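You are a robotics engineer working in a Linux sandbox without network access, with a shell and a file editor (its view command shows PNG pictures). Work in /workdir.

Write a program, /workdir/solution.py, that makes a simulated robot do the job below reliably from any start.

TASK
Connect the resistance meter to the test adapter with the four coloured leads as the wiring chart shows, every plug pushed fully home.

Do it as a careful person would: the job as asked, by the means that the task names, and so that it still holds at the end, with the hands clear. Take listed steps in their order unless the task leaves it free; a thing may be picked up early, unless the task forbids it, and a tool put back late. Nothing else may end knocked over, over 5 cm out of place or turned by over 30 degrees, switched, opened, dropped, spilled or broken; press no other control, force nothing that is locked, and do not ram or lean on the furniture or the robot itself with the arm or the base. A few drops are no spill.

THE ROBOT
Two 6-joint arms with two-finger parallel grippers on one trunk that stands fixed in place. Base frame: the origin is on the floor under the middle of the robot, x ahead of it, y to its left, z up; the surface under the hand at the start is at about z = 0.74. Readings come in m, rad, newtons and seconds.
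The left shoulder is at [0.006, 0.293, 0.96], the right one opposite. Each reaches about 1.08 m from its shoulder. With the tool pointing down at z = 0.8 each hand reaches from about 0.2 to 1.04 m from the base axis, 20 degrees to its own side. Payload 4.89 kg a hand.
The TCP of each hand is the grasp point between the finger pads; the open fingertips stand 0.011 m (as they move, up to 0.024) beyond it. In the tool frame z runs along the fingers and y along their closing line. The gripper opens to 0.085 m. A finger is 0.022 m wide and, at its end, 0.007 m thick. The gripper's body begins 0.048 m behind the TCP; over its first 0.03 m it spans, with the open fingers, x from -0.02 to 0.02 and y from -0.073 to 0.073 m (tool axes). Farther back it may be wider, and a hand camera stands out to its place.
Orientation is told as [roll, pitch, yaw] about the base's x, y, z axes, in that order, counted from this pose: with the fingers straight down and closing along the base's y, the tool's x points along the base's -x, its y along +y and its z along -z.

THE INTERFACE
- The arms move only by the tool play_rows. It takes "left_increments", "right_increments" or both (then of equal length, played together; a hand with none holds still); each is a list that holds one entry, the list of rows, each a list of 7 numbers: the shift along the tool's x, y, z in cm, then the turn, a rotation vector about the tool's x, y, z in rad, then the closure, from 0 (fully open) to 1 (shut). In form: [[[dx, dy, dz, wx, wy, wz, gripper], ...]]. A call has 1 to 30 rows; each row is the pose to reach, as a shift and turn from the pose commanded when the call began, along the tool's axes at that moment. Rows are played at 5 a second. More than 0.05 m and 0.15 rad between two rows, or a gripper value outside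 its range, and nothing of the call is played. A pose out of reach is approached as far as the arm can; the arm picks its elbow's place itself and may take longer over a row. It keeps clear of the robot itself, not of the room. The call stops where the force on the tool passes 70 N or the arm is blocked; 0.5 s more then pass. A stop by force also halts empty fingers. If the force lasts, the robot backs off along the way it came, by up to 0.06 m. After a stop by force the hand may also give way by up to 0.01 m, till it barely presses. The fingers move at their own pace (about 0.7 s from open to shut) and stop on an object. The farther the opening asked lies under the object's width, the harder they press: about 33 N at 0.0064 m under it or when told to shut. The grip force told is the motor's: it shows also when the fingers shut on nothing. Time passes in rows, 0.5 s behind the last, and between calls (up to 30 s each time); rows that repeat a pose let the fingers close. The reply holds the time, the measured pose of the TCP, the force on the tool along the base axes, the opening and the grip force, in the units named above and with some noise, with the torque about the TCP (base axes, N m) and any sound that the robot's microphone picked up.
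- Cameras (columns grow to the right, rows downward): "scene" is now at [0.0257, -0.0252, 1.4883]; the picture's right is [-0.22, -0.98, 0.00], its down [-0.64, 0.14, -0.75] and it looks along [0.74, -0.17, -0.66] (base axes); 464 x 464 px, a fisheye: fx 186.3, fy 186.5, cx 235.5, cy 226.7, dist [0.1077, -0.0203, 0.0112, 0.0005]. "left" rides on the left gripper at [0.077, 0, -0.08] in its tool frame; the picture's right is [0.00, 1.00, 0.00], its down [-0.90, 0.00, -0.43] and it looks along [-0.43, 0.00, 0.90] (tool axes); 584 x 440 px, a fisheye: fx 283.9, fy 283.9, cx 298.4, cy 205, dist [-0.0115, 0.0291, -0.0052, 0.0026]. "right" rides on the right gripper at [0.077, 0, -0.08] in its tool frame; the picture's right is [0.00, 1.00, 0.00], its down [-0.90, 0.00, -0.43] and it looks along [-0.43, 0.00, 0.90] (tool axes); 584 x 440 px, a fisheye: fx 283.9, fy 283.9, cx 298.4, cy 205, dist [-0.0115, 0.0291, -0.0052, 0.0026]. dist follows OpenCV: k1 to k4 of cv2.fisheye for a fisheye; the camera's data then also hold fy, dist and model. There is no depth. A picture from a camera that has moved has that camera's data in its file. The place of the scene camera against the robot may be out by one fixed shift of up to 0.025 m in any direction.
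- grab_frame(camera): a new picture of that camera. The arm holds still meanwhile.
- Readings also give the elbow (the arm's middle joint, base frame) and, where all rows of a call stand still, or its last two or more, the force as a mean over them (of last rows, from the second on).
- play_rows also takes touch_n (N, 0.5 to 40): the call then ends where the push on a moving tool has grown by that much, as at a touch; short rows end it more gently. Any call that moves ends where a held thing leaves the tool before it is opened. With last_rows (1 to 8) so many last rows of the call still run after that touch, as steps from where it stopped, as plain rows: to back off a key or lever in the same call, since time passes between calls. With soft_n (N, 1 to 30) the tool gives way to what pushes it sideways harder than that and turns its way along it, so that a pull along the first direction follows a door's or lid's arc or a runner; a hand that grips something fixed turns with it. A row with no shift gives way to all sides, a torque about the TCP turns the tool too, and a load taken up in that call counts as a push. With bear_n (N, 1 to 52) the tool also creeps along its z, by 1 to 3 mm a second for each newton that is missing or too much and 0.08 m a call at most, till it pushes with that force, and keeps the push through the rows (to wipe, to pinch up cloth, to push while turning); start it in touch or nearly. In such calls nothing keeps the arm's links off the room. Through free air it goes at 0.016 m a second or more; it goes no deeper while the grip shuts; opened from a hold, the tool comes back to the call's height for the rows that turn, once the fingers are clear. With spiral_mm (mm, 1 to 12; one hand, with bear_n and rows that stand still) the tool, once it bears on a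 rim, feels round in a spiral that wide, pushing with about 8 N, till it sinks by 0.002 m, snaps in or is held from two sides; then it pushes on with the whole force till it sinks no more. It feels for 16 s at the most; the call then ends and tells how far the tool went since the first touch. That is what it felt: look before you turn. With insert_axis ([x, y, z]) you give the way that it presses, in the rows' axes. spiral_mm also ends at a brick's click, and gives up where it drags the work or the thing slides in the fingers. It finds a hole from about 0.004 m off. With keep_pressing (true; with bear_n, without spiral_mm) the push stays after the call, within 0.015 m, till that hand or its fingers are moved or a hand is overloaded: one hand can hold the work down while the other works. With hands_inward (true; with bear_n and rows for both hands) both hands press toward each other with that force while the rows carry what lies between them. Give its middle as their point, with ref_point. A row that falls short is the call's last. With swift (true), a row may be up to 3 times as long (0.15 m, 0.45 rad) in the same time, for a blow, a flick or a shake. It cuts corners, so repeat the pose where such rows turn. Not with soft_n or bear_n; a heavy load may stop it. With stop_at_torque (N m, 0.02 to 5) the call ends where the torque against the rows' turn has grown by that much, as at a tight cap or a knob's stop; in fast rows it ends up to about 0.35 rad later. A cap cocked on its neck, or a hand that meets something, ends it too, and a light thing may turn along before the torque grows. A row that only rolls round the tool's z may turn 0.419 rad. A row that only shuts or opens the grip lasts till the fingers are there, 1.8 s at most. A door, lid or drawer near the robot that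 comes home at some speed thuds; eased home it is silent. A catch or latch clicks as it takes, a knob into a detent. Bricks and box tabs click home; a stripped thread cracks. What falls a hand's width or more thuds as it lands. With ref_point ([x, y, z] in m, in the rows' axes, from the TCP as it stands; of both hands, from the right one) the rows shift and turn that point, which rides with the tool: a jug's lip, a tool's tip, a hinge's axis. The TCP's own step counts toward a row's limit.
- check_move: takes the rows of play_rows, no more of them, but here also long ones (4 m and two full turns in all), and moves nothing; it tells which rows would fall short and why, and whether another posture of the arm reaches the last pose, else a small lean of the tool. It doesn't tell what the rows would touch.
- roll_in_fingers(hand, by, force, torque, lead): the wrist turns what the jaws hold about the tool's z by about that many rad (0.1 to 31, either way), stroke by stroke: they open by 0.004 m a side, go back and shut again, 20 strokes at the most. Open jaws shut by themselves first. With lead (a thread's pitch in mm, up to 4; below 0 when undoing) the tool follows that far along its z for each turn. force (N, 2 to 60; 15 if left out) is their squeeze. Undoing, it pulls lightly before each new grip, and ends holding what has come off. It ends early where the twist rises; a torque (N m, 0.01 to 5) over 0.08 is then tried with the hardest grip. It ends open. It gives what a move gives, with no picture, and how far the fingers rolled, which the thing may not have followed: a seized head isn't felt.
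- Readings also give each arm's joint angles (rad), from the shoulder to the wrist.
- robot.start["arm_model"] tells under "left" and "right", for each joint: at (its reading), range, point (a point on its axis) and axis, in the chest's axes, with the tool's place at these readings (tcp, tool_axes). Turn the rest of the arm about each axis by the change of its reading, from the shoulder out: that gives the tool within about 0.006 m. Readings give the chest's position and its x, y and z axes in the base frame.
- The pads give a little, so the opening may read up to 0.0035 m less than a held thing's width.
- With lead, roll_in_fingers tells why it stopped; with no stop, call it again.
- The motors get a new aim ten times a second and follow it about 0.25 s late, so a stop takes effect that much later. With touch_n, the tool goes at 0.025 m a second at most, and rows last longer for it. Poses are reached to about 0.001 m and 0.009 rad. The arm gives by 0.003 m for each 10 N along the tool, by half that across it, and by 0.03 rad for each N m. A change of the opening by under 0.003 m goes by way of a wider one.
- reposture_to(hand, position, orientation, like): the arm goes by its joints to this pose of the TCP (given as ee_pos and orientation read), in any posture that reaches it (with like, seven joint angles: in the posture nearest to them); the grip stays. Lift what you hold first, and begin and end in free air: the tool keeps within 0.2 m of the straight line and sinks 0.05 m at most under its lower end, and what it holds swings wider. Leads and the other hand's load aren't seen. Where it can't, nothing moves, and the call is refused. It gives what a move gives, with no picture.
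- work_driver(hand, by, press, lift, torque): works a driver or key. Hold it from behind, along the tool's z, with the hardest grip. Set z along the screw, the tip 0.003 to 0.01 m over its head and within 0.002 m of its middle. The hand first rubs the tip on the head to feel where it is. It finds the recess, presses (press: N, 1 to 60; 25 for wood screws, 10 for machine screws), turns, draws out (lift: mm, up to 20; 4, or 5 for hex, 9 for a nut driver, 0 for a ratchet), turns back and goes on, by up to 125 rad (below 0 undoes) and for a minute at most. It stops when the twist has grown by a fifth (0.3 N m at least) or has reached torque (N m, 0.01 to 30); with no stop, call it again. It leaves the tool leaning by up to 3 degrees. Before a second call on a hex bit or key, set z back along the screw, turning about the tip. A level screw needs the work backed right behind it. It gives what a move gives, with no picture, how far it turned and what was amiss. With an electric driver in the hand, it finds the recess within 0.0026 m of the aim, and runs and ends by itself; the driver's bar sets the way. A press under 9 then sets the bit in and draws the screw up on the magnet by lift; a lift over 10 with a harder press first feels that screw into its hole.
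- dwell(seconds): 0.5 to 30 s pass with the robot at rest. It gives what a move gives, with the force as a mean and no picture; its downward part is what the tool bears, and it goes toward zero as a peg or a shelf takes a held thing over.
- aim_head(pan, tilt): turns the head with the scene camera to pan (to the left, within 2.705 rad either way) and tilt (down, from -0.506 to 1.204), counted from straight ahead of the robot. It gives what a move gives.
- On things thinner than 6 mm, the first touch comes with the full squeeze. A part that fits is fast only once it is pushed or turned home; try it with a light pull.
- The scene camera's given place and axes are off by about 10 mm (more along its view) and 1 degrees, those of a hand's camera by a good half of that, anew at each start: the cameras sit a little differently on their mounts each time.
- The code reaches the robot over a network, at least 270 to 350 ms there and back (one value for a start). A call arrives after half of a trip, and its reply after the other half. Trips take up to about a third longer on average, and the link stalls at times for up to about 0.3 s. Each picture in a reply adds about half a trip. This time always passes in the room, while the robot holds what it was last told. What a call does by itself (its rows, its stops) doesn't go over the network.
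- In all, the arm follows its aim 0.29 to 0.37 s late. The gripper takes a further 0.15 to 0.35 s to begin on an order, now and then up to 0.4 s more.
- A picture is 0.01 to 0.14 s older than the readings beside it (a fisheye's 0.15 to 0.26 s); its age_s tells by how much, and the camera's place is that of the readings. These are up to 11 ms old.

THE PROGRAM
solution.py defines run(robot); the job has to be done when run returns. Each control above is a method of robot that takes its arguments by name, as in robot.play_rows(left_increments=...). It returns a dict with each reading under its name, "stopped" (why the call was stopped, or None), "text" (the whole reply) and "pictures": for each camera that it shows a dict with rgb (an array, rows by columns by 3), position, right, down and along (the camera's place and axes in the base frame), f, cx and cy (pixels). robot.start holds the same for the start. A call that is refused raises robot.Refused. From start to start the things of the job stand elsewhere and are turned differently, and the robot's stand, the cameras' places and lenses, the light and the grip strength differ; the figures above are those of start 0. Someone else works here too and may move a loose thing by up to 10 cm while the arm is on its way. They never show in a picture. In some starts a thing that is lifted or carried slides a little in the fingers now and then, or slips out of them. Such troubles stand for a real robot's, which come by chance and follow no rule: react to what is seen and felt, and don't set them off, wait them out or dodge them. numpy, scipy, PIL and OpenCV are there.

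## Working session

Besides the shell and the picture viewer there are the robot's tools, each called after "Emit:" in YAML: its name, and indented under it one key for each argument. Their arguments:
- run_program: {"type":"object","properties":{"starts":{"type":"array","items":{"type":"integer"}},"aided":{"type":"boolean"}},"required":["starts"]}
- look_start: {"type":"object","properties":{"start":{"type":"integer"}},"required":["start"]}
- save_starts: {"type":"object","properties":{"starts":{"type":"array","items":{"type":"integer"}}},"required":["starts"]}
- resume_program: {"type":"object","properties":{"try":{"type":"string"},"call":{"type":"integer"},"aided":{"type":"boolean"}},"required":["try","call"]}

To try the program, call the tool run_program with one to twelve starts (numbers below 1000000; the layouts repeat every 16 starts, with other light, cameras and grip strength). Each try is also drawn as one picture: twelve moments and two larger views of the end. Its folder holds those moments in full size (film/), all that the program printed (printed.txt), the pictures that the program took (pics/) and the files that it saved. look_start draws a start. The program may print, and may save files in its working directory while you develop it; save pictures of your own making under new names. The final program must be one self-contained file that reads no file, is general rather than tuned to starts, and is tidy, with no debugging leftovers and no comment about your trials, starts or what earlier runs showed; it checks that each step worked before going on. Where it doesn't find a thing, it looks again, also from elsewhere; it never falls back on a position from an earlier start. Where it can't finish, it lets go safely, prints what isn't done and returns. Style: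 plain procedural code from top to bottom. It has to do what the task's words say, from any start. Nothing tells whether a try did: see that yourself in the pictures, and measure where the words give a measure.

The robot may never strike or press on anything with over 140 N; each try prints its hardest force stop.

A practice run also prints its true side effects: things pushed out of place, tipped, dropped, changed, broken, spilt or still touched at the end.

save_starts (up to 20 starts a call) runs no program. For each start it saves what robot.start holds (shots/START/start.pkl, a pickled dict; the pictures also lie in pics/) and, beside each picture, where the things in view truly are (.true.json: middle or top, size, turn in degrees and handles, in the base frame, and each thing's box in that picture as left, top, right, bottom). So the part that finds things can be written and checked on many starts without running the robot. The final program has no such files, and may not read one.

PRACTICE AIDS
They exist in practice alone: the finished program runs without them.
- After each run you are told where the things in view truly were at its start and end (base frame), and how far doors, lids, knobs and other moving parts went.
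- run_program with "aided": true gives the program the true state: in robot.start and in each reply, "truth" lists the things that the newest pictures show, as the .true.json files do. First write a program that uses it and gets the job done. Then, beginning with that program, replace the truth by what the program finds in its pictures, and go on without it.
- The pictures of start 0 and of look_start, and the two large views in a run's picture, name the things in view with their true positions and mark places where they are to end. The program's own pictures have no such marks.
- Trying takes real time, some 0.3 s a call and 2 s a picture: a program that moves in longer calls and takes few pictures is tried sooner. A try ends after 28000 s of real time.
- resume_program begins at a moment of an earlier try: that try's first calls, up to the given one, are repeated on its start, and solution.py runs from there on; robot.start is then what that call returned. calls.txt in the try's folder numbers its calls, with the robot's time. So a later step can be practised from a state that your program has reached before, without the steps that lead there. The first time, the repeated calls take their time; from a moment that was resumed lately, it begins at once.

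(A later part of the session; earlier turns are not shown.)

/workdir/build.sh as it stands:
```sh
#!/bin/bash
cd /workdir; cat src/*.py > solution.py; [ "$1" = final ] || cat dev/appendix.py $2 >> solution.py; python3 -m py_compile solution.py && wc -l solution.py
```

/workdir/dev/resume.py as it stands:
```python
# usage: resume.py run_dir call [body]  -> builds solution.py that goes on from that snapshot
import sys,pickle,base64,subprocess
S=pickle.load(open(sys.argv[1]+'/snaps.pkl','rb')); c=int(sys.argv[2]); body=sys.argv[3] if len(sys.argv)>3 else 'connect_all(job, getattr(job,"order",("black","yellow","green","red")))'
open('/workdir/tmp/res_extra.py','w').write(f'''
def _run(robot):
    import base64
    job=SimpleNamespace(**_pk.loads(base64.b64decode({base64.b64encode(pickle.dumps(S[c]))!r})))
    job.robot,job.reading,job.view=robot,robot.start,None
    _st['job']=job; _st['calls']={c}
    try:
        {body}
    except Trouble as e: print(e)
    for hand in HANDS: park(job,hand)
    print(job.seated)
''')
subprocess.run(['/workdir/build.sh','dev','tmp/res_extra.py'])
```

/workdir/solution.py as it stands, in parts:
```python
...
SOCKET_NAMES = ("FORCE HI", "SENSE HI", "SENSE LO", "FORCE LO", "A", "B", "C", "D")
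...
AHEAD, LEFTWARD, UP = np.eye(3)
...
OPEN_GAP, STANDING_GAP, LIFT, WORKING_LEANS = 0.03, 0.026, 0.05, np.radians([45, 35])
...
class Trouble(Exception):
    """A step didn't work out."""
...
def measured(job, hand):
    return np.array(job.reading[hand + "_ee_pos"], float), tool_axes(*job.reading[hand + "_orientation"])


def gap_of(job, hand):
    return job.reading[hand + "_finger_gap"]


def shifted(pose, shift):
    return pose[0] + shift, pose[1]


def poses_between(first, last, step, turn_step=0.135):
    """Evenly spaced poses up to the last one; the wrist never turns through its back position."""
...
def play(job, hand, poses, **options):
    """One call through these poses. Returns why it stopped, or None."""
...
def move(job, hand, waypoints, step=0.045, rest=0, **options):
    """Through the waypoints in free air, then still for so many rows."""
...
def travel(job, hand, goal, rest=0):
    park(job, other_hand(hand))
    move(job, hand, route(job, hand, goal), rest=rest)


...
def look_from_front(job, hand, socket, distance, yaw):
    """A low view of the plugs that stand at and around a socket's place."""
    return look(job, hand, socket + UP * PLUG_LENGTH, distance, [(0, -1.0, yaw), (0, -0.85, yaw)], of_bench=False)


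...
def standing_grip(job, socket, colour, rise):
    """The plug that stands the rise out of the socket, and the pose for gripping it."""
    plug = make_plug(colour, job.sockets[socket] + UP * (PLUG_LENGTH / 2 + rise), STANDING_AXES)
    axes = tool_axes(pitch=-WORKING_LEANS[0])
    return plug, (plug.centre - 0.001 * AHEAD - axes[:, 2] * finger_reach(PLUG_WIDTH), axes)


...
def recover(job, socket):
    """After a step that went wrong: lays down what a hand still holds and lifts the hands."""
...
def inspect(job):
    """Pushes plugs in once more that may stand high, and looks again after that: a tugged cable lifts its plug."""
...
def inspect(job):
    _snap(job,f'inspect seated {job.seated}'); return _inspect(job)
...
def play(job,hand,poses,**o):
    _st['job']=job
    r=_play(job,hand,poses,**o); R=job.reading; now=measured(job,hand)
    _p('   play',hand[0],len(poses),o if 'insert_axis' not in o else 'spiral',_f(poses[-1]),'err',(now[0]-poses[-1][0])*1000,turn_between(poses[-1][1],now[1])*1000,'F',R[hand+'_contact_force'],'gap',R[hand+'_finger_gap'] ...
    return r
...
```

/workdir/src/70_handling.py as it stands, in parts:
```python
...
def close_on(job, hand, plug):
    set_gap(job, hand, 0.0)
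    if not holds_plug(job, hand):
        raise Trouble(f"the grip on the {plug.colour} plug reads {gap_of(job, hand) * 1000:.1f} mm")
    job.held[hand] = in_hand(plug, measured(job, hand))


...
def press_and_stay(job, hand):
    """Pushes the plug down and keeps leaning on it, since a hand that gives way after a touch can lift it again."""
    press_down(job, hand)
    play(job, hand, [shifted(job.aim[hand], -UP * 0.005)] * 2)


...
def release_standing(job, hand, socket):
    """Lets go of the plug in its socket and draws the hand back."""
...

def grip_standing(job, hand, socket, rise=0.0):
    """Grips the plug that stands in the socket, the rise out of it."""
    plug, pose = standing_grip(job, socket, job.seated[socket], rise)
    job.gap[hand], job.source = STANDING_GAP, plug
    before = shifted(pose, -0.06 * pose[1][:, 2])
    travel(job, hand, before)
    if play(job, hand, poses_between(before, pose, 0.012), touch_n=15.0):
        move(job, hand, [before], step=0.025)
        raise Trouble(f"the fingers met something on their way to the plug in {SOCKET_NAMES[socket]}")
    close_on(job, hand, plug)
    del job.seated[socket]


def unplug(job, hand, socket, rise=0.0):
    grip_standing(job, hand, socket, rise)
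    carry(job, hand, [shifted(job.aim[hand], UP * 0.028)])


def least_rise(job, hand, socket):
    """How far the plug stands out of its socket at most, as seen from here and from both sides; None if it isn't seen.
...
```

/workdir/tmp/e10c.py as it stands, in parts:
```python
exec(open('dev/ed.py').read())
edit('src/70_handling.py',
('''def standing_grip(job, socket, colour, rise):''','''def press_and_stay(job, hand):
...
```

Emit:
resume_program:
  try: "023_start82"
  call: 258
  aided: true

```text
start 82: the program ran to its end; ended at 714 s after 16 calls; force stops 1, the hardest at 1271 N; side effects: pressed on the robot itself with the arm or base; pressed on long bench with the arm or base; picture: runs/026_start82/film.png
truly, at the start (base frame, m): red lead middle [0.809, -0.524, 0.742]; red plug middle [0.66, -0.486, 0.747], turned -63.0 degrees; red plug middle [0.687, -0.537, 0.747], turned -63.0 degrees; yellow lead middle [0.807, 0.115, 0.743]; yellow plug middle [0.657, 0.135, 0.747], turned -86.0 degrees; yellow plug middle [0.661, 0.077, 0.747], turned -86.0 degrees; green lead middle [0.791, -0.667, 0.743]; green plug middle [0.642, -0.637, 0.747], turned -90.0 degrees; green plug middle [0.642, -0.695, 0.747], turned -90.0 degrees; black lead middle [0.848, -0.015, 0.743]; black plug middle [0.728, -0.046, 0.747], turned -91.0 degrees; black plug middle [0.728, -0.104, 0.747], turned -91.0 degrees
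truly, at the end (base frame, m): red lead middle [0.784, -0.277, 0.819]; red plug middle [0.805, -0.099, 0.808], turned -93.0 degrees; red plug middle [0.76, -0.392, 0.747], turned -148.0 degrees; yellow lead middle [0.879, -0.234, 0.818]; yellow plug middle [0.805, -0.143, 0.809], turned -90.0 degrees; yellow plug middle [0.805, -0.329, 0.799], turned 0.0 degrees; green lead middle [0.836, -0.341, 0.817]; green plug middle [0.805, -0.187, 0.809], turned 179.0 degrees; black lead middle [0.765, -0.251, 0.797]; black plug middle [0.805, -0.231, 0.809], turned -86.0 degrees; black plug middle [0.805, -0.373, 0.799], turned -53.0 degrees; card stand middle [-0.435, -0.963, 0.758], turned -180.0 degrees
start [('r', 809), ('y', 809), ('g', 809), ('b', 809), ('y', 799), ('b', 799), ('r', 799), ('g', 799)]
7 F [-1.9, 1.7, 10.3] -0.2 0.015
7 [('r', 809), ('y', 809), ('g', 809), ('b', 809), ('y', 799), ('b', 799), ('r', 801), ('g', 799)]
the grip on the red plug reads 3.9 mm
Traceback (most recent call last):
  File "solution.py", line 1693, in run
    try: _run(_Spy(robot))
         ~~~~^^^^^^^^^^^^^
  File "solution.py", line 1711, in _run
    for hand in HANDS: park(job,hand)
                       ~~~~^^^^^^^^^^
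  File "solution.py", line 744, in park
    move(job, hand, route(job, hand, goal))
    ~~~~^^^^^^^^^^^^^^^^^^^^^^^^^^^^^^^^^^^
  File "solution.py", line 705, in move
    raise Trouble(f"the {hand} hand stopped on its way: {stopped}")
<run_path>.Trouble: the right hand stopped on its way: it fell short
CRASH
```

```bash
cd /workdir && cut -c1-330 runs/026_start82/log.txt | head -40; tail -22 runs/026_start82/calls.txt | cut -c1-300
```

```text
[ 679.0 v0 c259]    play r 8 {} ([ 708.9 -372.7  920.8], rpy[  0.  -57.3   0. ]) err [ 5.  -0.7  3. ] [-3.1 10.  -6.6] F [0.6, 0.0, 1.7] gap 0.0255  
[ 679.0 v1 c260]    view r _T 
[ 681.3 v1 c261]    play r 3 {} ([ 744.3 -460.5  862.3], rpy[ -0. -45.   0.]) err [ 2.7 -1.   2.4] [-6.3 11.4 -6.4] F [0.2, 0.4, -0.1] gap 0.0255  
[ 684.7 v1 c262]    play r 5 {'touch_n': 15.0} ([ 786.7 -460.5  819.8], rpy[  0. -45.   0.]) err [1.8 1.3 2.9] [-7.   8.4 -7.1] F [-1.5, 0.2, 4.2] gap 0.026  
[ 691.0 v1 c263]    play r 2 {} ([ 786.7 -460.5  819.8], rpy[  0. -45.   0.]) err [1.7 2.4 3.1] [-6.9  9.4 -5. ] F [-1.8, 1.3, 5.0] gap 0.015  
[ 691.0 v1 c263] grip_standing (right, 7) -> None 
[ 693.5 v1 c264]    play r 19 {'touch_n': 20.0} ([ 786.7 -460.5  783.8], rpy[  0. -45.   0.]) err [ 1.9  2.  38.8] [-5.8  0.4 -7.8] F [-2.1, -0.2, 3.3] gap 0.015 row 8 (right hand): touch 
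[ 695.0 v1 c265]    play r 2 {} ([ 788.6 -458.5  817.6], rpy[ -0.1 -45.    0.6]) err [ 0.  -0.3  5.1] [-2.1  2.  -2.1] F [-1.9, 1.7, 10.3] gap 0.015  
[ 697.2 v1 c266]    play r 2 {} ([ 788.6 -458.5  817.6], rpy[ -0.1 -45.    0.6]) err [-0.2 -0.6  5. ] [-4.1 -1.  -2.1] F [-1.2, -0.8, 2.5] gap 0.0263  
[ 699.2 v1 c267]    play r 5 {} ([ 732.1 -459.   874.2], rpy[ -0.1 -45.    0.6]) err [ 0.6 -0.7 -1.2] [ 5.  12.  -0.1] F [1.5, 0.3, -0.5] gap 0.0263  
[ 701.1 v1 c268]    play r 4 {} ([ 708.9 -372.7  920.8], rpy[ -0.  -57.3   0. ]) err [ 0.7 -0.4 -2.9] [ 2.2 10.   2.7] F [-0.3, -0.5, -0.3] gap 0.0263  
[ 701.1 v2 c269]    view r _T 
[ 703.2 v2 c270]    play r 2 {} ([ 744.3 -416.6  862.3], rpy[ -0. -45.   0.]) err [-1.1 -0.5 -1.9] [ 0.  14.4 -0. ] F [0.2, -0.1, -0.1] gap 0.0263  
[ 706.6 v2 c271]    play r 5 {'touch_n': 15.0} ([ 786.7 -416.6  819.8], rpy[  0. -45.   0.]) err [-2.5 -0.7  1.4] [-1.4 14.4 -1.4] F [-7.8, 3.1, 5.8] gap 0.0267  
[ 708.5 v2 c272]    play r 2 {} ([ 786.7 -416.6  819.8], rpy[  0. -45.   0.]) err [-1139.3  -617.8   282.3] [ 381.5 1619.4 1435.8] F [36.2, -32.9, 43.8] gap 0.0039 row 1 (right hand): the force on the tool passed its limit at 1271 N (the readings are from after the stop) ['heard: pop, pop']
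[ 708.5 v2 c272] grip_standing TROUBLE the grip on the red plug reads 3.9 mm
[ 711.8 v2 c273]    play r 22 {} ([ 559.9 -714.  1019.9], rpy[0. 0. 0.]) err [-1091.3    24.2     3. ] [-509.3  805.1 1774.6] F [-0.2, -0.4, 0.0] gap 0.0  ['right hand out of reach, approached as far as the arm can: row 4 (row 4: joint 2 at its end (1 is at the shoulder); short by 0.04 m and 0.07 rad)', 'the left forearm leant o
[ 711.8 v2 c273] Traceback (most recent call last):
  File "solution.py", line 1693, in run
    try: _run(_Spy(robot))
         ~~~~^^^^^^^^^^^^^
  File "solution.py", line 1711, in _run
    for hand in HANDS: park(job,hand)
                       ~~~~^^^^^^^^^^
  File "solution.py", line 744, in park
    move(job, hand, route(job, hand, goal))
    ~~~~^^^^^^^^^^^^^^^^^^^^^^^^^^^^^^^^^^^
  File "solution.py", line 705, in move
    raise Trouble(f"the {hand} hand stopped on its way: {stopped}")
<run_path>.Trouble: the right hand stopped on its way: it fell short

[ 713.4 v2 c274]    play r 30 {} ([ 414.3 -407.8 1030.7], rpy[  0.    0.  -31.9]) err [-946.1 -282.    -5.6] [-212.   685.3 1264.3] F [0.8, 0.2, -0.3] gap 0.0  ['right hand out of reach, approached as far as the arm can: row 2 (row 2: joint 2 at its end (1 is at the shoulder); short by 0.002 m and 0.052 rad)', 'hardest press of 
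[ 713.4 v2 c274] end fail the right hand stopped on its way: it fell short
253 667.8 s play_rows
254 669.6 s play_rows
255 671.9 s play_rows
256 673.7 s play_rows
257 675.7 s play_rows
258 676.2 s grab_frame
259 679.0 s play_rows
260 679.5 s grab_frame
261 681.3 s play_rows
262 684.7 s play_rows
263 691.0 s play_rows
264 693.5 s play_rows
265 695.0 s play_rows
266 697.2 s play_rows
267 699.2 s play_rows
268 701.1 s play_rows
269 701.5 s grab_frame
270 703.2 s play_rows
271 706.6 s play_rows
272 708.5 s play_rows
273 711.8 s play_rows
274 713.4 s play_rows
```

View /workdir/runs/026_start82/film.png

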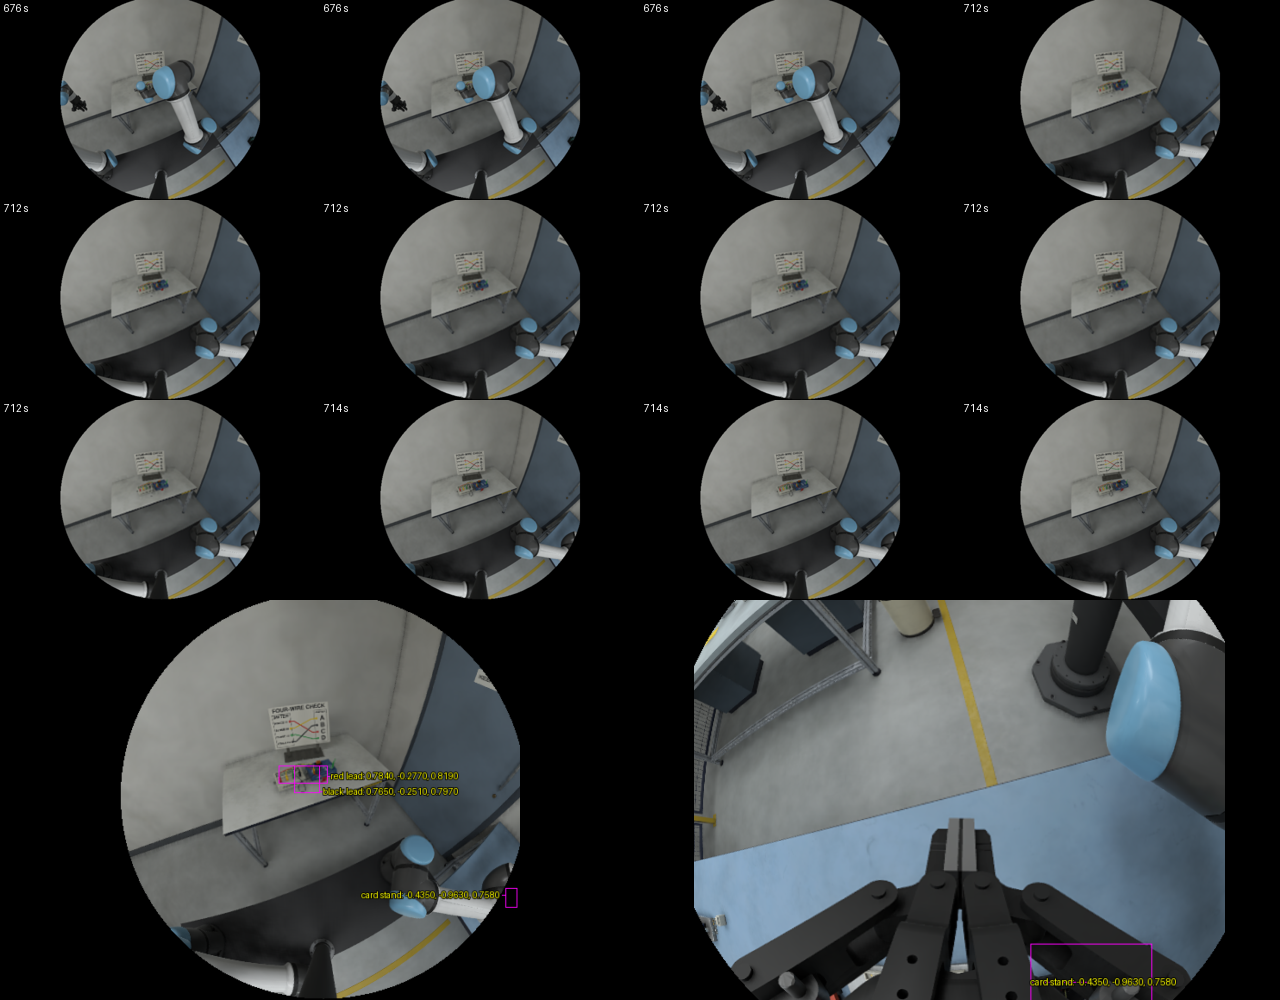

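```bash
cd /workdir && cat > tmp/closef.py <<'EOF'
import glob,re,numpy as np
rows=[]
for run in sorted(glob.glob('runs/01[1-9]_*')+glob.glob('runs/02*')):
    try: L=open(run+'/log.txt').read().split('\n')
    except: continue
    P=[(i,l) for i,l in enumerate(L) if '  play ' in l]
    for (i0,a),(i1,b) in zip(P,P[1:]):
        ga=float(re.search(r'gap ([\d.]+)',a).group(1)); gb=float(re.search(r'gap ([\d.]+)',b).group(1))
        if ga>0.0205 and gb<0.0205 and ' 2 {}' in b:
            Fa=np.array(eval(re.search(r'F (\[.*?\])',a).group(1))); Fb=np.array(eval(re.search(r'F (\[.*?\])',b).group(1)))
            nxt=L[i1+1]
            kind='pick' if '] pick' in nxt else 'stand' if 'grip_standing' in nxt or 'unplug' in nxt else 'regrip'
            rows.append((kind,np.linalg.norm(Fa),np.linalg.norm(Fb),gb,run[5:],b[:22],'LIMIT' if 'limit' in b else ''))
for k in ('pick','stand','regrip'):
    R=[r for r in rows if r[0]==k]; f=np.array([r[1] for r in R])
    print(k,len(R),[(t,int((f>t).sum())) for t in (2,2.5,3,4,5,7)])
    for r in sorted(R,key=lambda r:-max(r[1],r[2]))[:7]: print('   ',f'{r[1]:.1f} -> {r[2]:.1f} gap {r[3]}',*r[4:])
print([r for r in rows if r[-1]])
EOF
python3 tmp/closef.py; grep -l "passed its limit" runs/*/log.txt
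```

```text
pick 636 [(2, 16), (2.5, 9), (3, 6), (4, 2), (5, 0), (7, 0)]
    2.4 -> 9.3 gap 0.0039 017_start32 [1871.7 v110 c720]     
    3.1 -> 6.2 gap 0.0138 017_start32 [ 813.5 v3 c324]    pl 
    4.4 -> 5.9 gap 0.014 011_start30 [ 661.7 v62 c302]    p 
    2.1 -> 5.1 gap 0.0141 011_start39 [ 521.7 v43 c216]    p 
    3.9 -> 4.4 gap 0.0138 020_start46 [ 629.7 v46 c259]    p 
    4.0 -> 3.1 gap 0.0142 015_start30 [ 292.4 v31 c128]    p 
    1.9 -> 4.0 gap 0.0174 015_start32 [ 566.8 v65 c237]    p 
stand 49 [(2, 13), (2.5, 12), (3, 8), (4, 6), (5, 3), (7, 2)]
    10.2 -> 65.7 gap 0.0039 026_start82 [ 708.5 v2 c272]    pl LIMIT
    5.8 -> 13.3 gap 0.0142 025_start82 [ 687.3 v1 c263]    pl 
    9.7 -> 3.8 gap 0.0141 023_start59 [ 720.0 v56 c273]    p 
    4.1 -> 8.3 gap 0.0146 024_start82 [ 754.6 v8 c295]    pl 
    3.5 -> 6.8 gap 0.0144 020_start43 [ 633.7 v48 c265]    p 
    4.5 -> 6.0 gap 0.0157 023_start82 [ 715.0 v59 c277]    p 
    4.5 -> 5.5 gap 0.015 026_start82 [ 691.0 v1 c263]    pl 
regrip 525 [(2, 4), (2.5, 3), (3, 2), (4, 0), (5, 0), (7, 0)]
    0.3 -> 7.5 gap 0.015 017_start32 [2061.8 v142 c806]     
    0.8 -> 4.9 gap 0.0145 017_start32 [1410.9 v52 c528]    p 
    0.4 -> 4.4 gap 0.0142 023_start56 [ 529.4 v44 c213]    p 
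    0.2 -> 3.8 gap 0.0143 018_start50 [ 550.8 v53 c238]    p 
    1.0 -> 3.8 gap 0.0138 020_start66 [ 413.5 v38 c173]    p 
    1.3 -> 3.7 gap 0.0139 015_start32 [1115.6 v91 c463]    p 
    0.8 -> 3.7 gap 0.0139 011_start22 [ 432.8 v31 c169]    p 
[('pick', np.float64(0.7211102550927979), np.float64(1.2206555615733703), 0.0067, '023_start61', '[ 571.0 v45 c232]    p', 'LIMIT'), ('stand', np.float64(10.202450685987166), np.float64(65.66041425394756), 0.0039, '026_start82', '[ 708.5 v2 c272]    pl', 'LIMIT')]
runs/023_start61/log.txt
runs/026_start82/log.txt
```

```bash
cd /workdir && cat > tmp/pr.py <<'EOF'
import glob,re,numpy as np
for run in sorted(glob.glob('runs/01[6-9]_*')+glob.glob('runs/02[0-3]*')):
    try: L=open(run+'/log.txt').read().split('\n')
    except: continue
    ins=False
    for i,l in enumerate(L):
        if '=====' in l: ins='inspect' in l
        if ins and 'grip_standing' in l and 'TROUBLE' not in l:
            ez=lambda s: float(re.search(r'err \[(.*?)\]',s).group(1).split()[2])
            F=lambda s: np.linalg.norm(eval(re.search(r'F (\[.*?\])',s).group(1)))
            H=[x.split('->')[1].strip() for x in L[i-12:i] if 'height_above' in x][-3:]
            print(run[5:],l.split('] ')[1][:24],H,f'pre {F(L[i-2]):.1f} N moved {ez(L[i+1])-36-ez(L[i-1]):.1f}',re.search(r'gap \S+',L[i-1]).group(0))
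EOF
python3 tmp/pr.py
cat > tmp/gw.py <<'EOF'
import glob,re,numpy as np
d=[]
for run in sorted(glob.glob('runs/018_*')+glob.glob('runs/02[0-3]*')):
    L=open(run+'/log.txt').read().split('\n')
    for i,l in enumerate(L):
        if 'push_home' in l and 'True' in l:
            ez=lambda s: float(re.search(r'err \[(.*?)\]',s).group(1).split()[2])
            H=[x.split('->')[1].strip() for x in L[i:i+6] if 'height_above' in x]
            d.append((round(ez(L[i-1])-36-ez(L[i-2]),1),run[5:],L[i][:20],H))
x=np.array([a[0] for a in d]); print(len(x),np.percentile(x,[1,10,50,90,99])); print(sorted(d)[-6:])
EOF
python3 tmp/gw.py
```

```text
019_start57 grip_standing (right, 3) ['0.0034', '0.0029', '0.0020'] pre 1.1 N moved -0.2 gap 0.0138
019_start57 grip_standing (right, 4) ['None', 'None', '0.0012'] pre 1.3 N moved -0.4 gap 0.0197
019_start57 grip_standing (right, 7) ['0.0018', '0.0025', '0.0018'] pre 1.3 N moved -1.2 gap 0.0141
020_start37 grip_standing (right, 3) ['None', '0.0023', 'None'] pre 0.3 N moved -0.4 gap 0.014
020_start37 grip_standing (right, 5) ['0.0038', '0.0022', '0.0036'] pre 0.8 N moved -1.2 gap 0.0139
020_start43 grip_standing (right, 4) ['None', 'None', '0.0085'] pre 0.7 N moved -0.4 gap 0.0139
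020_start58 grip_standing (right, 3) ['None', '0.0013', 'None'] pre 0.6 N moved -2.6 gap 0.0142
020_start64 grip_standing (right, 5) ['None', 'None', 'None'] pre 1.1 N moved -0.4 gap 0.019
020_start66 grip_standing (right, 4) ['None', 'None', 'None'] pre 2.1 N moved -0.0 gap 0.0139
020_start73 grip_standing (right, 5) ['0.0140', '0.0084', '0.0019'] pre 1.0 N moved -0.3 gap 0.0142
020_start73 grip_standing (right, 6) ['0.0024', '0.0027', '0.0014'] pre 1.9 N moved -0.3 gap 0.0144
021_start43 grip_standing (right, 4) ['0.0022', '0.0018', '0.0032'] pre 1.1 N moved 0.0 gap 0.0144
021_start43 grip_standing (right, 5) ['None', '0.0118', '0.0033'] pre 1.8 N moved -0.7 gap 0.0142
021_start43 grip_standing (right, 6) ['0.0020', '0.0030', '0.0039'] pre 2.7 N moved -0.6 gap 0.0191
022_start43 grip_standing (right, 4) ['0.0024', '0.0019', '0.0068'] pre 0.6 N moved -0.3 gap 0.014
023_start54 grip_standing (right, 3) ['None', '0.0017', 'None'] pre 0.5 N moved -0.5 gap 0.0139
023_start56 grip_standing (right, 1) ['0.0014', '0.0067', '0.0016'] pre 0.6 N moved -0.1 gap 0.0139
023_start59 grip_standing (right, 5) ['0.0021', 'None', '0.0025'] pre 3.4 N moved -3.4 gap 0.0153
023_start59 grip_standing (right, 6) ['0.0068', '0.0025', '0.0012'] pre 9.7 N moved -2.1 gap 0.0141
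023_start61 grip_standing (right, 1) ['0.0014', '0.0071', '0.0053'] pre 0.9 N moved -0.9 gap 0.014
023_start75 grip_standing (right, 4) ['0.0025', '0.0027', '0.0018'] pre 1.3 N moved -0.4 gap 0.0145
023_start82 grip_standing (right, 7) ['0.0017', '0.0012', '0.0017'] pre 4.5 N moved -0.1 gap 0.0157
288 [-5.465 -0.6   -0.3   -0.1    0.052]
[(0.0, '020_start73', '[ 702.2 v49 c281] pu', ['0.0036']), (0.0, '023_start49', '[ 492.1 v36 c182] pu', ['0.0003']), (-0.0, '023_start61', '[ 944.9 v63 c371] pu', ['0.0013']), (0.4, '023_start82', '[ 562.4 v44 c215] pu', ['0.0043']), (0.5, '020_start66', '[ 494.8 v43 c204] pu', ['0.0038']), (0.7, '023_start56', '[ 324.8 v32 c138] pu', ['0.0037'])]
```

```bash
cd /workdir && cat > tmp/body.py <<'EOF'
def _T(job,what):
    look_from_front(job,"right",job.sockets[5],0.22,0.0)
    print(what,[(t['name'][0],round(t['centre'][2]*1000)) for t in sorted(_st['truth'],key=lambda t:-t['centre'][1]) if 'plug' in t['name']])
def _test(job):
    _T(job,'start')
    for way in ('level','slant'):
      for s in (7,6,5):
        plug, pose = standing_grip(job, s, job.seated[s], 0)
        job.gap['right']=STANDING_GAP
        before=shifted(pose,-0.05*(AHEAD if way=='level' else pose[1][:,2]))
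        travel(job,'right',before)
        st=play(job,'right',poses_between(before,pose,0.005)+[pose],touch_n=3.0)
        print(way,s,bool(st),'F',job.reading['right_contact_force'],np.round((measured(job,'right')[0]-pose[0])*1000,1))
        move(job,'right',[before],step=0.02)
      _T(job,way)
EOF
python3 dev/resume.py runs/023_start82 258 '_test(job)' && cat tmp/body.py >> solution.py
```

```text
1712 solution.py
```

Emit:
resume_program:
  try: "023_start82"
  call: 258
  aided: true

```text
start 82: the program ran to its end; ended at 734 s after 28 calls; force stops 0; side effects: none; picture: runs/027_start82/film.png
truly, at the start (base frame, m): red lead middle [0.809, -0.524, 0.742]; red plug middle [0.66, -0.486, 0.747], turned -63.0 degrees; red plug middle [0.687, -0.537, 0.747], turned -63.0 degrees; yellow lead middle [0.807, 0.115, 0.743]; yellow plug middle [0.657, 0.135, 0.747], turned -86.0 degrees; yellow plug middle [0.661, 0.077, 0.747], turned -86.0 degrees; green lead middle [0.791, -0.667, 0.743]; green plug middle [0.642, -0.637, 0.747], turned -90.0 degrees; green plug middle [0.642, -0.695, 0.747], turned -90.0 degrees; black lead middle [0.848, -0.015, 0.743]; black plug middle [0.728, -0.046, 0.747], turned -91.0 degrees; black plug middle [0.728, -0.104, 0.747], turned -91.0 degrees
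truly, at the end (base frame, m): red lead middle [0.804, -0.308, 0.849]; red plug middle [0.805, -0.099, 0.809], turned -91.0 degrees; red plug middle [0.805, -0.417, 0.799], turned -95.0 degrees; yellow lead middle [0.879, -0.235, 0.818]; yellow plug middle [0.805, -0.143, 0.809], turned -90.0 degrees; yellow plug middle [0.805, -0.329, 0.799], turned 0.0 degrees; green lead middle [0.836, -0.331, 0.82]; green plug middle [0.805, -0.187, 0.809], turned 179.0 degrees; green plug middle [0.805, -0.461, 0.799], turned -91.0 degrees; black lead middle [0.766, -0.251, 0.795]; black plug middle [0.805, -0.231, 0.809], turned -89.0 degrees; black plug middle [0.805, -0.373, 0.799], turned -49.0 degrees
start [('r', 809), ('y', 809), ('g', 809), ('b', 809), ('y', 799), ('b', 799), ('r', 799), ('g', 799)]
level 7 False F [-0.6, 0.3, -0.3] [1.8 0.6 1. ]
level 6 False F [-1.0, 0.6, 0.4] [1.3 1.4 0.4]
level 5 False F [-1.0, -0.3, -0.4] [ 1.5  0.4 -0.3]
level [('r', 809), ('y', 809), ('g', 809), ('b', 809), ('y', 799), ('b', 799), ('r', 799), ('g', 799)]
slant 7 True F [-1.3, 0.5, 0.8] [-7.   1.   9.7]
slant 6 True F [-0.9, 0.3, 1.6] [-10.7   0.1  12.8]
slant 5 False F [-0.5, -0.8, 0.5] [-1.3 -0.4 -0.1]
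slant [('r', 809), ('y', 809), ('g', 809), ('b', 809), ('y', 799), ('b', 799), ('r', 799), ('g', 799)]
{3: 'black', 5: 'black', 1: 'yellow', 4: 'yellow', 7: 'green', 2: 'green', 6: 'red', 0: 'red'}
```

```bash
cd /workdir && python3 dev/resume.py runs/023_start59 248 '_test(job)' && cat tmp/body.py >> solution.py
```

```text
1712 solution.py
```

Emit:
resume_program:
  try: "023_start59"
  call: 248
  aided: true

```text
start 59: the program ran to its end; ended at 729 s after 28 calls; force stops 0; side effects: none; picture: runs/028_start59/film.png
truly, at the start (base frame, m): red lead middle [0.864, -0.645, 0.744]; red plug middle [0.766, -0.538, 0.747], turned -129.0 degrees; red plug middle [0.717, -0.581, 0.747], turned -121.0 degrees; yellow lead middle [0.996, 0.24, 0.743]; yellow plug middle [0.847, 0.212, 0.747], turned -68.0 degrees; yellow plug middle [0.869, 0.158, 0.747], turned -68.0 degrees; green lead middle [0.806, -0.664, 0.744]; green plug middle [0.651, -0.669, 0.747], turned -72.0 degrees; green plug middle [0.672, -0.724, 0.747], turned -83.0 degrees; black lead middle [0.851, 0.034, 0.743]; black plug middle [0.706, -0.01, 0.747], turned -62.0 degrees; black plug middle [0.733, -0.062, 0.747], turned -62.0 degrees
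truly, at the end (base frame, m): red lead middle [0.802, -0.286, 0.843]; red plug middle [0.805, -0.417, 0.799], turned -90.0 degrees; red plug middle [0.805, -0.099, 0.809], turned 180.0 degrees; yellow lead middle [0.785, -0.218, 0.805]; yellow plug middle [0.805, -0.143, 0.809], turned -91.0 degrees; yellow plug middle [0.805, -0.329, 0.799], turned -90.0 degrees; green lead middle [0.821, -0.317, 0.831]; green plug middle [0.805, -0.187, 0.809], turned 180.0 degrees; green plug middle [0.805, -0.461, 0.799], turned -91.0 degrees; black lead middle [0.883, -0.309, 0.809]; black plug middle [0.805, -0.231, 0.809], turned -90.0 degrees; black plug middle [0.805, -0.373, 0.799], turned 0.0 degrees
start [('r', 809), ('y', 809), ('g', 809), ('b', 809), ('y', 799), ('b', 799), ('r', 799), ('g', 799)]
level 7 False F [0.3, 0.3, 0.1] [ 1.5 -0.3 -0.8]
level 6 False F [-0.6, 1.1, -0.4] [ 1.1  0.5 -0.4]
level 5 False F [-0.1, -0.3, 0.3] [ 0.  -0.1 -0.6]
level [('r', 809), ('y', 809), ('g', 809), ('b', 809), ('y', 799), ('b', 799), ('r', 799), ('g', 799)]
slant 7 False F [0.1, 0.2, -0.4] [ 2.1 -0.8 -0.2]
slant 6 True F [0.1, 0.3, 1.6] [-10.6  -0.5  11.7]
slant 5 True F [-0.1, -0.5, 1.4] [-10.1  -0.2   9.6]
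slant [('r', 809), ('y', 809), ('g', 809), ('b', 809), ('y', 799), ('b', 799), ('r', 799), ('g', 799)]
{3: 'black', 5: 'black', 1: 'yellow', 4: 'yellow', 7: 'green', 2: 'green', 6: 'red', 0: 'red'}
```

```bash
cd /workdir && cat > tmp/e10d.py <<'EOF'
s=open('src/70_handling.py').read()
a=s.index('def grip_standing('); b=s.index('def unplug(')
new='''def grip_standing(job, hand, socket, rise=0.0):
    """Grips the plug that stands the rise out of the socket, coming in under the cables or else from above.

    The fingers must not shut while a taut cable presses on them.
    """
    plug, pose = standing_grip(job, socket, job.seated[socket], rise)
    job.gap[hand], job.source = STANDING_GAP, plug
    for direction in (AHEAD, pose[1][:, 2]):
        before = shifted(pose, -0.05 * direction)
        travel(job, hand, before)
        if not play(job, hand, poses_between(before, pose, 0.005) + [pose], touch_n=3.0):
            close_on(job, hand, plug)
            del job.seated[socket]
            return
        move(job, hand, [before], step=0.02)
    raise Trouble(f"a cable keeps the fingers from the plug in {SOCKET_NAMES[socket]}")


'''
open('src/70_handling.py','w').write(s[:a]+new+s[b:])
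EOF
grep -q "must not shut" src/70_handling.py || python3 tmp/e10d.py; cat > tmp/body.py <<'EOF'
def _T(job,what):
    look_from_front(job,"right",job.sockets[5],0.22,0.0)
    print(what,[(t['name'][0],round(t['centre'][2]*1000)) for t in sorted(_st['truth'],key=lambda t:-t['centre'][1]) if 'plug' in t['name']])
def _test(job):
    _T(job,'start')
    for s in (7,6,5,4,3,2,1,0):
        try:
            grip_standing(job,'right',s)
            z0=measured(job,'right')[0][2]; F0=job.reading['right_contact_force']
            press_and_stay(job,'right')
            print(s,F0,'F',job.reading['right_contact_force'],round((measured(job,'right')[0][2]-z0)*1000,1),gap_of(job,'right'))
            release_standing(job,'right',s)
        except Trouble as e: print(e); recover(job,s)
        if s in (7,6,5,0): _T(job,s)
    inspect(job)
    _T(job,'end')
EOF
python3 dev/resume.py runs/023_start82 258 '_test(job)' && cat tmp/body.py >> solution.py
```

```text
1717 solution.py
```

Emit:
resume_program:
  try: "023_start82"
  call: 258
  aided: true

```text
start 82: the program ran to its end; ended at 903 s after 111 calls; force stops 0; side effects: none; picture: runs/029_start82/film.png
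truly, at the start (base frame, m): red lead middle [0.809, -0.524, 0.742]; red plug middle [0.66, -0.486, 0.747], turned -63.0 degrees; red plug middle [0.687, -0.537, 0.747], turned -63.0 degrees; yellow lead middle [0.807, 0.115, 0.743]; yellow plug middle [0.657, 0.135, 0.747], turned -86.0 degrees; yellow plug middle [0.661, 0.077, 0.747], turned -86.0 degrees; green lead middle [0.791, -0.667, 0.743]; green plug middle [0.642, -0.637, 0.747], turned -90.0 degrees; green plug middle [0.642, -0.695, 0.747], turned -90.0 degrees; black lead middle [0.848, -0.015, 0.743]; black plug middle [0.728, -0.046, 0.747], turned -91.0 degrees; black plug middle [0.728, -0.104, 0.747], turned -91.0 degrees
truly, at the end (base frame, m): red lead middle [0.802, -0.308, 0.849]; red plug middle [0.805, -0.099, 0.809], turned -91.0 degrees; red plug middle [0.805, -0.417, 0.8], turned -91.0 degrees; yellow lead middle [0.879, -0.235, 0.818]; yellow plug middle [0.805, -0.143, 0.809], turned -91.0 degrees; yellow plug middle [0.805, -0.329, 0.799], turned -1.0 degrees; green lead middle [0.836, -0.331, 0.82]; green plug middle [0.805, -0.187, 0.809], turned 179.0 degrees; green plug middle [0.805, -0.461, 0.799], turned -91.0 degrees; black lead middle [0.772, -0.248, 0.795]; black plug middle [0.805, -0.231, 0.809], turned -90.0 degrees; black plug middle [0.805, -0.373, 0.799], turned -49.0 degrees
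start [('r', 809), ('y', 809), ('g', 809), ('b', 809), ('y', 799), ('b', 799), ('r', 799), ('g', 799)]
7 [-0.3, -1.4, 0.9] F [-2.6, -1.8, 10.1] -0.2 0.014
7 [('r', 809), ('y', 809), ('g', 809), ('b', 809), ('y', 799), ('b', 799), ('r', 799), ('g', 799)]
6 [-1.5, -0.7, 0.8] F [-2.0, -2.0, 11.2] -0.8 0.0138
6 [('r', 809), ('y', 809), ('g', 809), ('b', 809), ('y', 799), ('b', 799), ('r', 800), ('g', 799)]
5 [-0.7, -1.4, 0.6] F [-0.2, -3.6, 10.2] -0.4 0.0196
5 [('r', 809), ('y', 809), ('g', 809), ('b', 809), ('y', 799), ('b', 799), ('r', 800), ('g', 799)]
4 [-0.3, -0.5, 0.4] F [-1.9, -2.0, 11.3] -0.2 0.014
3 [-0.8, 0.1, 0.4] F [0.1, -1.4, 11.5] -0.2 0.0139
2 [-0.5, -1.6, -0.2] F [-4.9, -3.1, 10.9] -0.2 0.0141
1 [-0.2, -2.2, 0.7] F [-1.0, -1.6, 10.5] -0.7 0.0139
0 [0.5, -0.1, 0.4] F [0.0, -1.0, 11.5] -0.2 0.0141
0 [('r', 809), ('y', 809), ('g', 809), ('b', 809), ('y', 799), ('b', 799), ('r', 800), ('g', 799)]
end [('r', 809), ('y', 809), ('g', 809), ('b', 809), ('y', 799), ('b', 799), ('r', 800), ('g', 799)]
{7: 'green', 5: 'black', 4: 'yellow', 3: 'black', 2: 'green', 1: 'yellow', 0: 'red', 6: 'red'}
```

```bash
cd /workdir && python3 dev/resume.py runs/023_start59 248 '_test(job)' && cat tmp/body.py >> solution.py
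```

```text
1717 solution.py
```

Emit:
resume_program:
  try: "023_start59"
  call: 248
  aided: true

```text
start 59: the program ran to its end; ended at 907 s after 118 calls; force stops 0; side effects: none; picture: runs/030_start59/film.png
truly, at the start (base frame, m): red lead middle [0.864, -0.645, 0.744]; red plug middle [0.766, -0.538, 0.747], turned -129.0 degrees; red plug middle [0.717, -0.581, 0.747], turned -121.0 degrees; yellow lead middle [0.996, 0.24, 0.743]; yellow plug middle [0.847, 0.212, 0.747], turned -68.0 degrees; yellow plug middle [0.869, 0.158, 0.747], turned -68.0 degrees; green lead middle [0.806, -0.664, 0.744]; green plug middle [0.651, -0.669, 0.747], turned -72.0 degrees; green plug middle [0.672, -0.724, 0.747], turned -83.0 degrees; black lead middle [0.851, 0.034, 0.743]; black plug middle [0.706, -0.01, 0.747], turned -62.0 degrees; black plug middle [0.733, -0.062, 0.747], turned -62.0 degrees
truly, at the end (base frame, m): red lead middle [0.802, -0.287, 0.843]; red plug middle [0.805, -0.417, 0.799], turned -90.0 degrees; red plug middle [0.805, -0.099, 0.809], turned -180.0 degrees; yellow lead middle [0.785, -0.218, 0.805]; yellow plug middle [0.805, -0.143, 0.809], turned -90.0 degrees; yellow plug middle [0.805, -0.329, 0.798], turned -90.0 degrees; green lead middle [0.821, -0.32, 0.833]; green plug middle [0.805, -0.187, 0.809], turned -180.0 degrees; green plug middle [0.805, -0.461, 0.799], turned -90.0 degrees; black lead middle [0.883, -0.31, 0.81]; black plug middle [0.805, -0.231, 0.809], turned -90.0 degrees; black plug middle [0.805, -0.373, 0.799], turned 0.0 degrees
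start [('r', 809), ('y', 809), ('g', 809), ('b', 809), ('y', 799), ('b', 799), ('r', 799), ('g', 799)]
7 [-0.9, 0.4, 0.8] F [-0.4, 2.7, 11.5] -0.4 0.014
7 [('r', 809), ('y', 809), ('g', 809), ('b', 809), ('y', 799), ('b', 799), ('r', 799), ('g', 799)]
6 [-1.1, 1.4, -0.2] F [-0.8, -0.6, 10.5] -0.4 0.0139
6 [('r', 809), ('y', 809), ('g', 809), ('b', 809), ('y', 799), ('b', 799), ('r', 799), ('g', 799)]
5 [-1.1, 2.2, 0.0] F [-0.7, 0.9, 12.0] -0.7 0.0139
5 [('r', 809), ('y', 809), ('g', 809), ('b', 809), ('y', 799), ('b', 799), ('r', 799), ('g', 799)]
4 [-0.4, 0.4, -0.3] F [1.9, 0.2, 10.2] -0.5 0.0138
3 [0.9, -0.2, -0.2] F [-1.3, 1.6, 9.3] -0.3 0.0142
2 [0.4, 2.6, 0.3] F [-0.1, 0.5, 10.6] -0.4 0.0143
1 [-0.5, 2.5, 0.7] F [-0.5, 0.1, 12.4] -0.6 0.014
0 [-0.6, 0.0, 0.1] F [0.0, 1.0, 11.0] -0.4 0.0141
0 [('r', 809), ('y', 809), ('g', 809), ('b', 809), ('y', 798), ('b', 799), ('r', 799), ('g', 799)]
end [('r', 809), ('y', 809), ('g', 809), ('b', 809), ('y', 798), ('b', 799), ('r', 799), ('g', 799)]
{7: 'green', 6: 'red', 4: 'yellow', 2: 'green', 1: 'yellow', 0: 'red', 3: 'black', 5: 'black'}
```

```bash
cd /workdir && rm -rf tmp/src_v10 && cp -r src tmp/src_v10 && ./build.sh final && cat src/20_colour.py src/30_sockets.py src/35_chart.py && python3 - <<'EOF'
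import ast,re,collections
s=open('/workdir/solution.py').read(); t=ast.parse(s)
names=collections.Counter(n.id for n in ast.walk(t) if isinstance(n,ast.Name) and isinstance(n.ctx,ast.Load))
defs=[n.name for n in t.body if isinstance(n,(ast.FunctionDef,ast.ClassDef))]
for n in t.body:
    if isinstance(n,ast.Assign): defs+=[x.id for x in ast.walk(n.targets[0]) if isinstance(x,ast.Name)]
    if isinstance(n,(ast.Import,ast.ImportFrom)): defs+=[(a.asname or a.name) for a in n.names]
print('unused',[d for d in defs if not names[d]])
for f in ast.walk(t):
    if isinstance(f,ast.FunctionDef):
        L={n.id for n in ast.walk(f) if isinstance(n,ast.Name) and isinstance(n.ctx,ast.Load)}
        S={n.id for n in ast.walk(f) if isinstance(n,ast.Name) and isinstance(n.ctx,ast.Store)}|{a.arg for a in f.args.args}
        if S-L-{'_'}: print(f.name,S-L-{'_'})
print(collections.Counter(min(len(l)//10*10,140) for l in s.split('\n') if len(l)>120), 'open(' in s, 'truth' in s)
EOF
```

```text
1609 solution.py
# ---------------------------------------------------------------- colours

def ramp(values, low, high):
    return np.clip((values - low) / (high - low), 0, 1)


def clear_of_hand(view):
    """1 where the picture shows the room, 0 on and between the fingers and on the lens's rim."""
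    height, width = view.rgb.shape[:2]
    row, column = np.mgrid[:height, :width]
    clear = (np.hypot(column - view.centre[0], row - view.centre[1]) < 1.02 * view.focal[0]).astype(np.float32)
    points = np.vstack([hand_points(OPEN_GAP), hand_points(0.0)])
    points = points[(points[:, 2] > -0.072) & (points[:, 0] < 0.04)] * [1, 1.2, 1] + [0.002, 0, 0]
    outline = cv2.convexHull(project(view, placed(points, (view.tcp, view.tool))).astype(np.int32))
    return cv2.fillConvexPoly(clear, outline, 0.0)


def bench_grey(view):
    """The colour of the grey bench, which fills most of the picture."""
    pixels = view.rgb[view.clear > 0]
    level = pixels.sum(axis=1)
    low, high = np.percentile(level, [50, 90])
    return np.median(pixels[(level >= low) & (level <= high)], axis=0)


def colour_maps(view, grey):
    """For each lead colour, how much each pixel has of it, from 0 to 1.

    Black comes with a lower and an upper bound too: a shadow and a plug's shiny face look alike.
    """
    rgb = cv2.GaussianBlur(view.rgb, (0, 0), 0.6) / grey.astype(np.float32)
    hue, _, value = cv2.split(cv2.cvtColor(rgb, cv2.COLOR_RGB2HSV))
    vivid = (value - rgb.min(axis=2)) / (value + 0.06)

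    def hued(middle, spread, low, high):
        off = np.abs((hue - middle + 180) % 360 - 180)
        return ramp(off, spread + 6, spread) * ramp(vivid, low, high)

    span = int(0.035 * view.focal[0] / max(view.eye[2] - NOMINAL_TABLE, 0.12)) | 1
    surroundings = np.minimum(cv2.morphologyEx(value, cv2.MORPH_CLOSE, np.ones((span, span), np.uint8)), 1) + 0.001

    def dark(none, full):
        return ramp(value / surroundings, none, full) * ramp(vivid, 0.40, 0.27)

    return {"red": hued(-2, 14, 0.15, 0.55), "yellow": hued(48, 12, 0.18, 0.60), "green": hued(135, 28, 0.12, 0.48),
            "black": dark(0.60, 0.38), "surely black": dark(0.50, 0.33), "maybe black": dark(0.72, 0.56)}


# ---------------------------------------------------------------- sockets and calibration

def ring_match(view, grid, step):
    """How well a socket's ring fits at each grid point: toward 1 if bright, toward -1 if dark."""
    half = int(np.ceil((RING_RADIUS + 0.0028) / step))
    radius = np.hypot(*np.mgrid[-half:half + 1, -half:half + 1]) * step
    ring = np.clip((RING_RADIUS - radius) / 0.0016 + 0.5, 0, 1).astype(np.float32)
    used = ((radius > 0.0046) & (radius <= RING_RADIUS + 0.0028)).astype(np.float32)
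    ring = (ring - (ring * used).sum() / used.sum()) * used
    green = sample(view.rgb[..., 1], project(view, grid))
    mean = cv2.filter2D(green, -1, used / used.sum())
    spread = np.maximum(cv2.filter2D(green ** 2, -1, used / used.sum()) - mean ** 2, 0) + 25.0
    return cv2.filter2D(green, -1, ring) / np.sqrt(spread * used.sum() * (ring ** 2).sum())


def best_row(score, grid):
    """The best row of four evenly spaced rings, from left to right, or None."""
    step = grid[1, 0, 0] - grid[0, 0, 0]
    spots = [np.array(spot, float) for spot in peaks(score, 0.6, 9)[:25]]
    near = cv2.dilate(score, np.ones((3, 3), np.uint8))
    best, found = 0.65, None
    for first in spots:
        for second in spots:
            for apart in (1, 2, 3):
                pitch = (second - first) / apart
                if pitch[1] >= 0 or abs(np.linalg.norm(pitch) * step / SOCKET_PITCH - 1) > 0.12:
                    continue
                for before in range(4 - apart):
                    row = first + np.outer(np.arange(4) - before, pitch)
                    fit = sample(near, row[:, ::-1]).mean()
                    if fit > best:
                        best, found = fit, row
    return None if found is None else grid[0, 0] + np.column_stack([found * step, np.zeros(4)])


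def find_sockets(view):
    """Rough places of the meter's four sockets and the adapter's four, or None."""
    rows = []
    for height, sign in ((METER_HEIGHT, -1), (ADAPTER_HEIGHT, 1)):
        middle = on_level(view, view.centre - [0, 60], NOMINAL_TABLE + height)
        grid = level_grid(middle, 0.16, 0.36, 0.001)
        rows.append(best_row(sign * ring_match(view, grid, 0.001), grid))
    if rows[0] is None or rows[1] is None:
        return None
    red, green, _ = sample(view.rgb, project(view, rows[0] + [0.0062, 0, 0])).T
    redness = red / (green + 10)
    if redness[:2].sum() < redness[2:].sum():
        rows[0] = rows[0][::-1]
    return np.vstack(rows)


def ring_pixels(view, sockets, search):
    """{socket: pixel} for the rings that show clearly within the search distance of their places."""
    step, found = 0.0004, {}
    margin = int(0.012 / step) + 1
    for index, socket in enumerate(sockets):
        line = unit(socket - view.eye)
        if line @ view.axes[:, 2] < np.cos(0.85) or line[2] > -0.4:
            continue
        grid = level_grid(socket, search + margin * step, search + margin * step, step)
        score = ring_match(view, grid, step)[margin:-margin, margin:-margin] * (1 if index >= 4 else -1)
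        row, column = np.unravel_index(score.argmax(), score.shape)
        if score[row, column] < 0.88 or min(row, column) == 0 or max(row, column) == len(score) - 1:
            continue
        shift = [(low - high) / (2 * (low + high - 2 * middle)) for low, middle, high in
                 (score[row - 1:row + 2, column], score[row, column - 1:column + 2])]
        found[index] = project(view, grid[row + margin, column + margin] + np.append(shift, 0) * step)
    return found


def row_points(row):
    """The four sockets of a box, from (x, y, z, direction, pitch) of their row."""
    return row[:3] + np.outer(np.arange(4) - 1.5, heading(row[3]) * row[4])


def calibrate(views, sockets, sockets_known):
    """The camera's mount and the sockets' places that fit all views, and the misfit in pixels."""
    mount = np.zeros(6)
    for search in (0.016, 0.004):
        seen = [ring_pixels(view, sockets, search) for view in views]
        if sum(len(rings) >= 2 for rings in seen) < (2 if sockets_known else 4):
            return mount, sockets, np.inf
        rows = [[*four.mean(0), np.arctan2(*(four[3] - four[0])[1::-1]), SOCKET_PITCH]
                for four in (sockets[:4], sockets[4:])]

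        def places(x):
            return sockets if sockets_known else np.vstack([row_points(x[6:11]), row_points(x[11:16])])

        def misfit(x):
            errors = [x[:3] / 0.03, x[3:6] / 0.05]
            for view, rings in zip(views, seen):
                set_mount(view, x[:6])
                errors += [project(view, places(x)[index]) - pixel for index, pixel in rings.items()]
            return np.concatenate(errors)

        start = mount if sockets_known else np.concatenate([mount, *rows])
        fit = least_squares(misfit, start, loss="soft_l1", f_scale=0.4, x_scale="jac")
        errors = misfit(fit.x)[6:]
        mount, sockets = fit.x[:6], places(fit.x)
    return mount, sockets, np.percentile(np.abs(errors), 80)


# ---------------------------------------------------------------- the chart

def read_chart(view, middle):
    """{colour: (meter socket, adapter socket)} and the chart's x, or None; middle is about its place."""
    step = 0.0012
    across, down = np.meshgrid(np.arange(-0.45, 0.45, step), np.arange(-0.17, 0.17, step))
    wall = middle + np.stack([np.zeros_like(across), -across, -down], axis=-1)
    pixels = project(view, wall)
    maps = {colour: sample(view.maps[colour] * view.clear, pixels) for colour in COLOURS}
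    ends = []
    for colour in COLOURS[:3]:
        thick = cv2.GaussianBlur(maps[colour], (0, 0), 0.004 / step)
        spots = np.argwhere(thick > 0.5)
        if len(spots) < 20 or np.ptp(spots[:, 1]) * step < 0.1:
            return None
        ends.append([spots[np.abs(spots[:, 1] - edge) * step < 0.016].mean(axis=0)
                     for edge in (spots[:, 1].min(), spots[:, 1].max())])
    ends = np.array(ends)
    dark = cv2.GaussianBlur(maps["black"], (0, 0), 0.003 / step)
    columns, pitches = [], []
    for dots in (ends[:, 0], ends[:, 1]):
        order = np.argsort(dots[:, 0])
        fits = []
        for black_row in range(4):
            rows = np.zeros(3, int)
            rows[order] = np.delete(np.arange(4), black_row)
            pitch, top = np.polyfit(rows, dots, 1)
            if np.abs(top + np.outer(rows, pitch) - dots).max() < 0.12 * pitch[0]:
                fits.append((sample(dark, (top + black_row * pitch)[None, ::-1])[0], [*rows, black_row], pitch[0]))
        if not fits or max(fits)[0] < 0.4:
            return None
        columns.append(max(fits)[1])
        pitches.append(max(fits)[2] * step)
    wiring = {colour: (int(left), 4 + int(right)) for colour, left, right in zip(COLOURS, *columns)}
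    return wiring, view.eye[0] + (middle[0] - view.eye[0]) * CHART_ROW_PITCH / np.mean(pitches)


unused ['run', 'minimize']
in_reach {'pan_axis'}
Counter({120: 16, 130: 1}) False False
```

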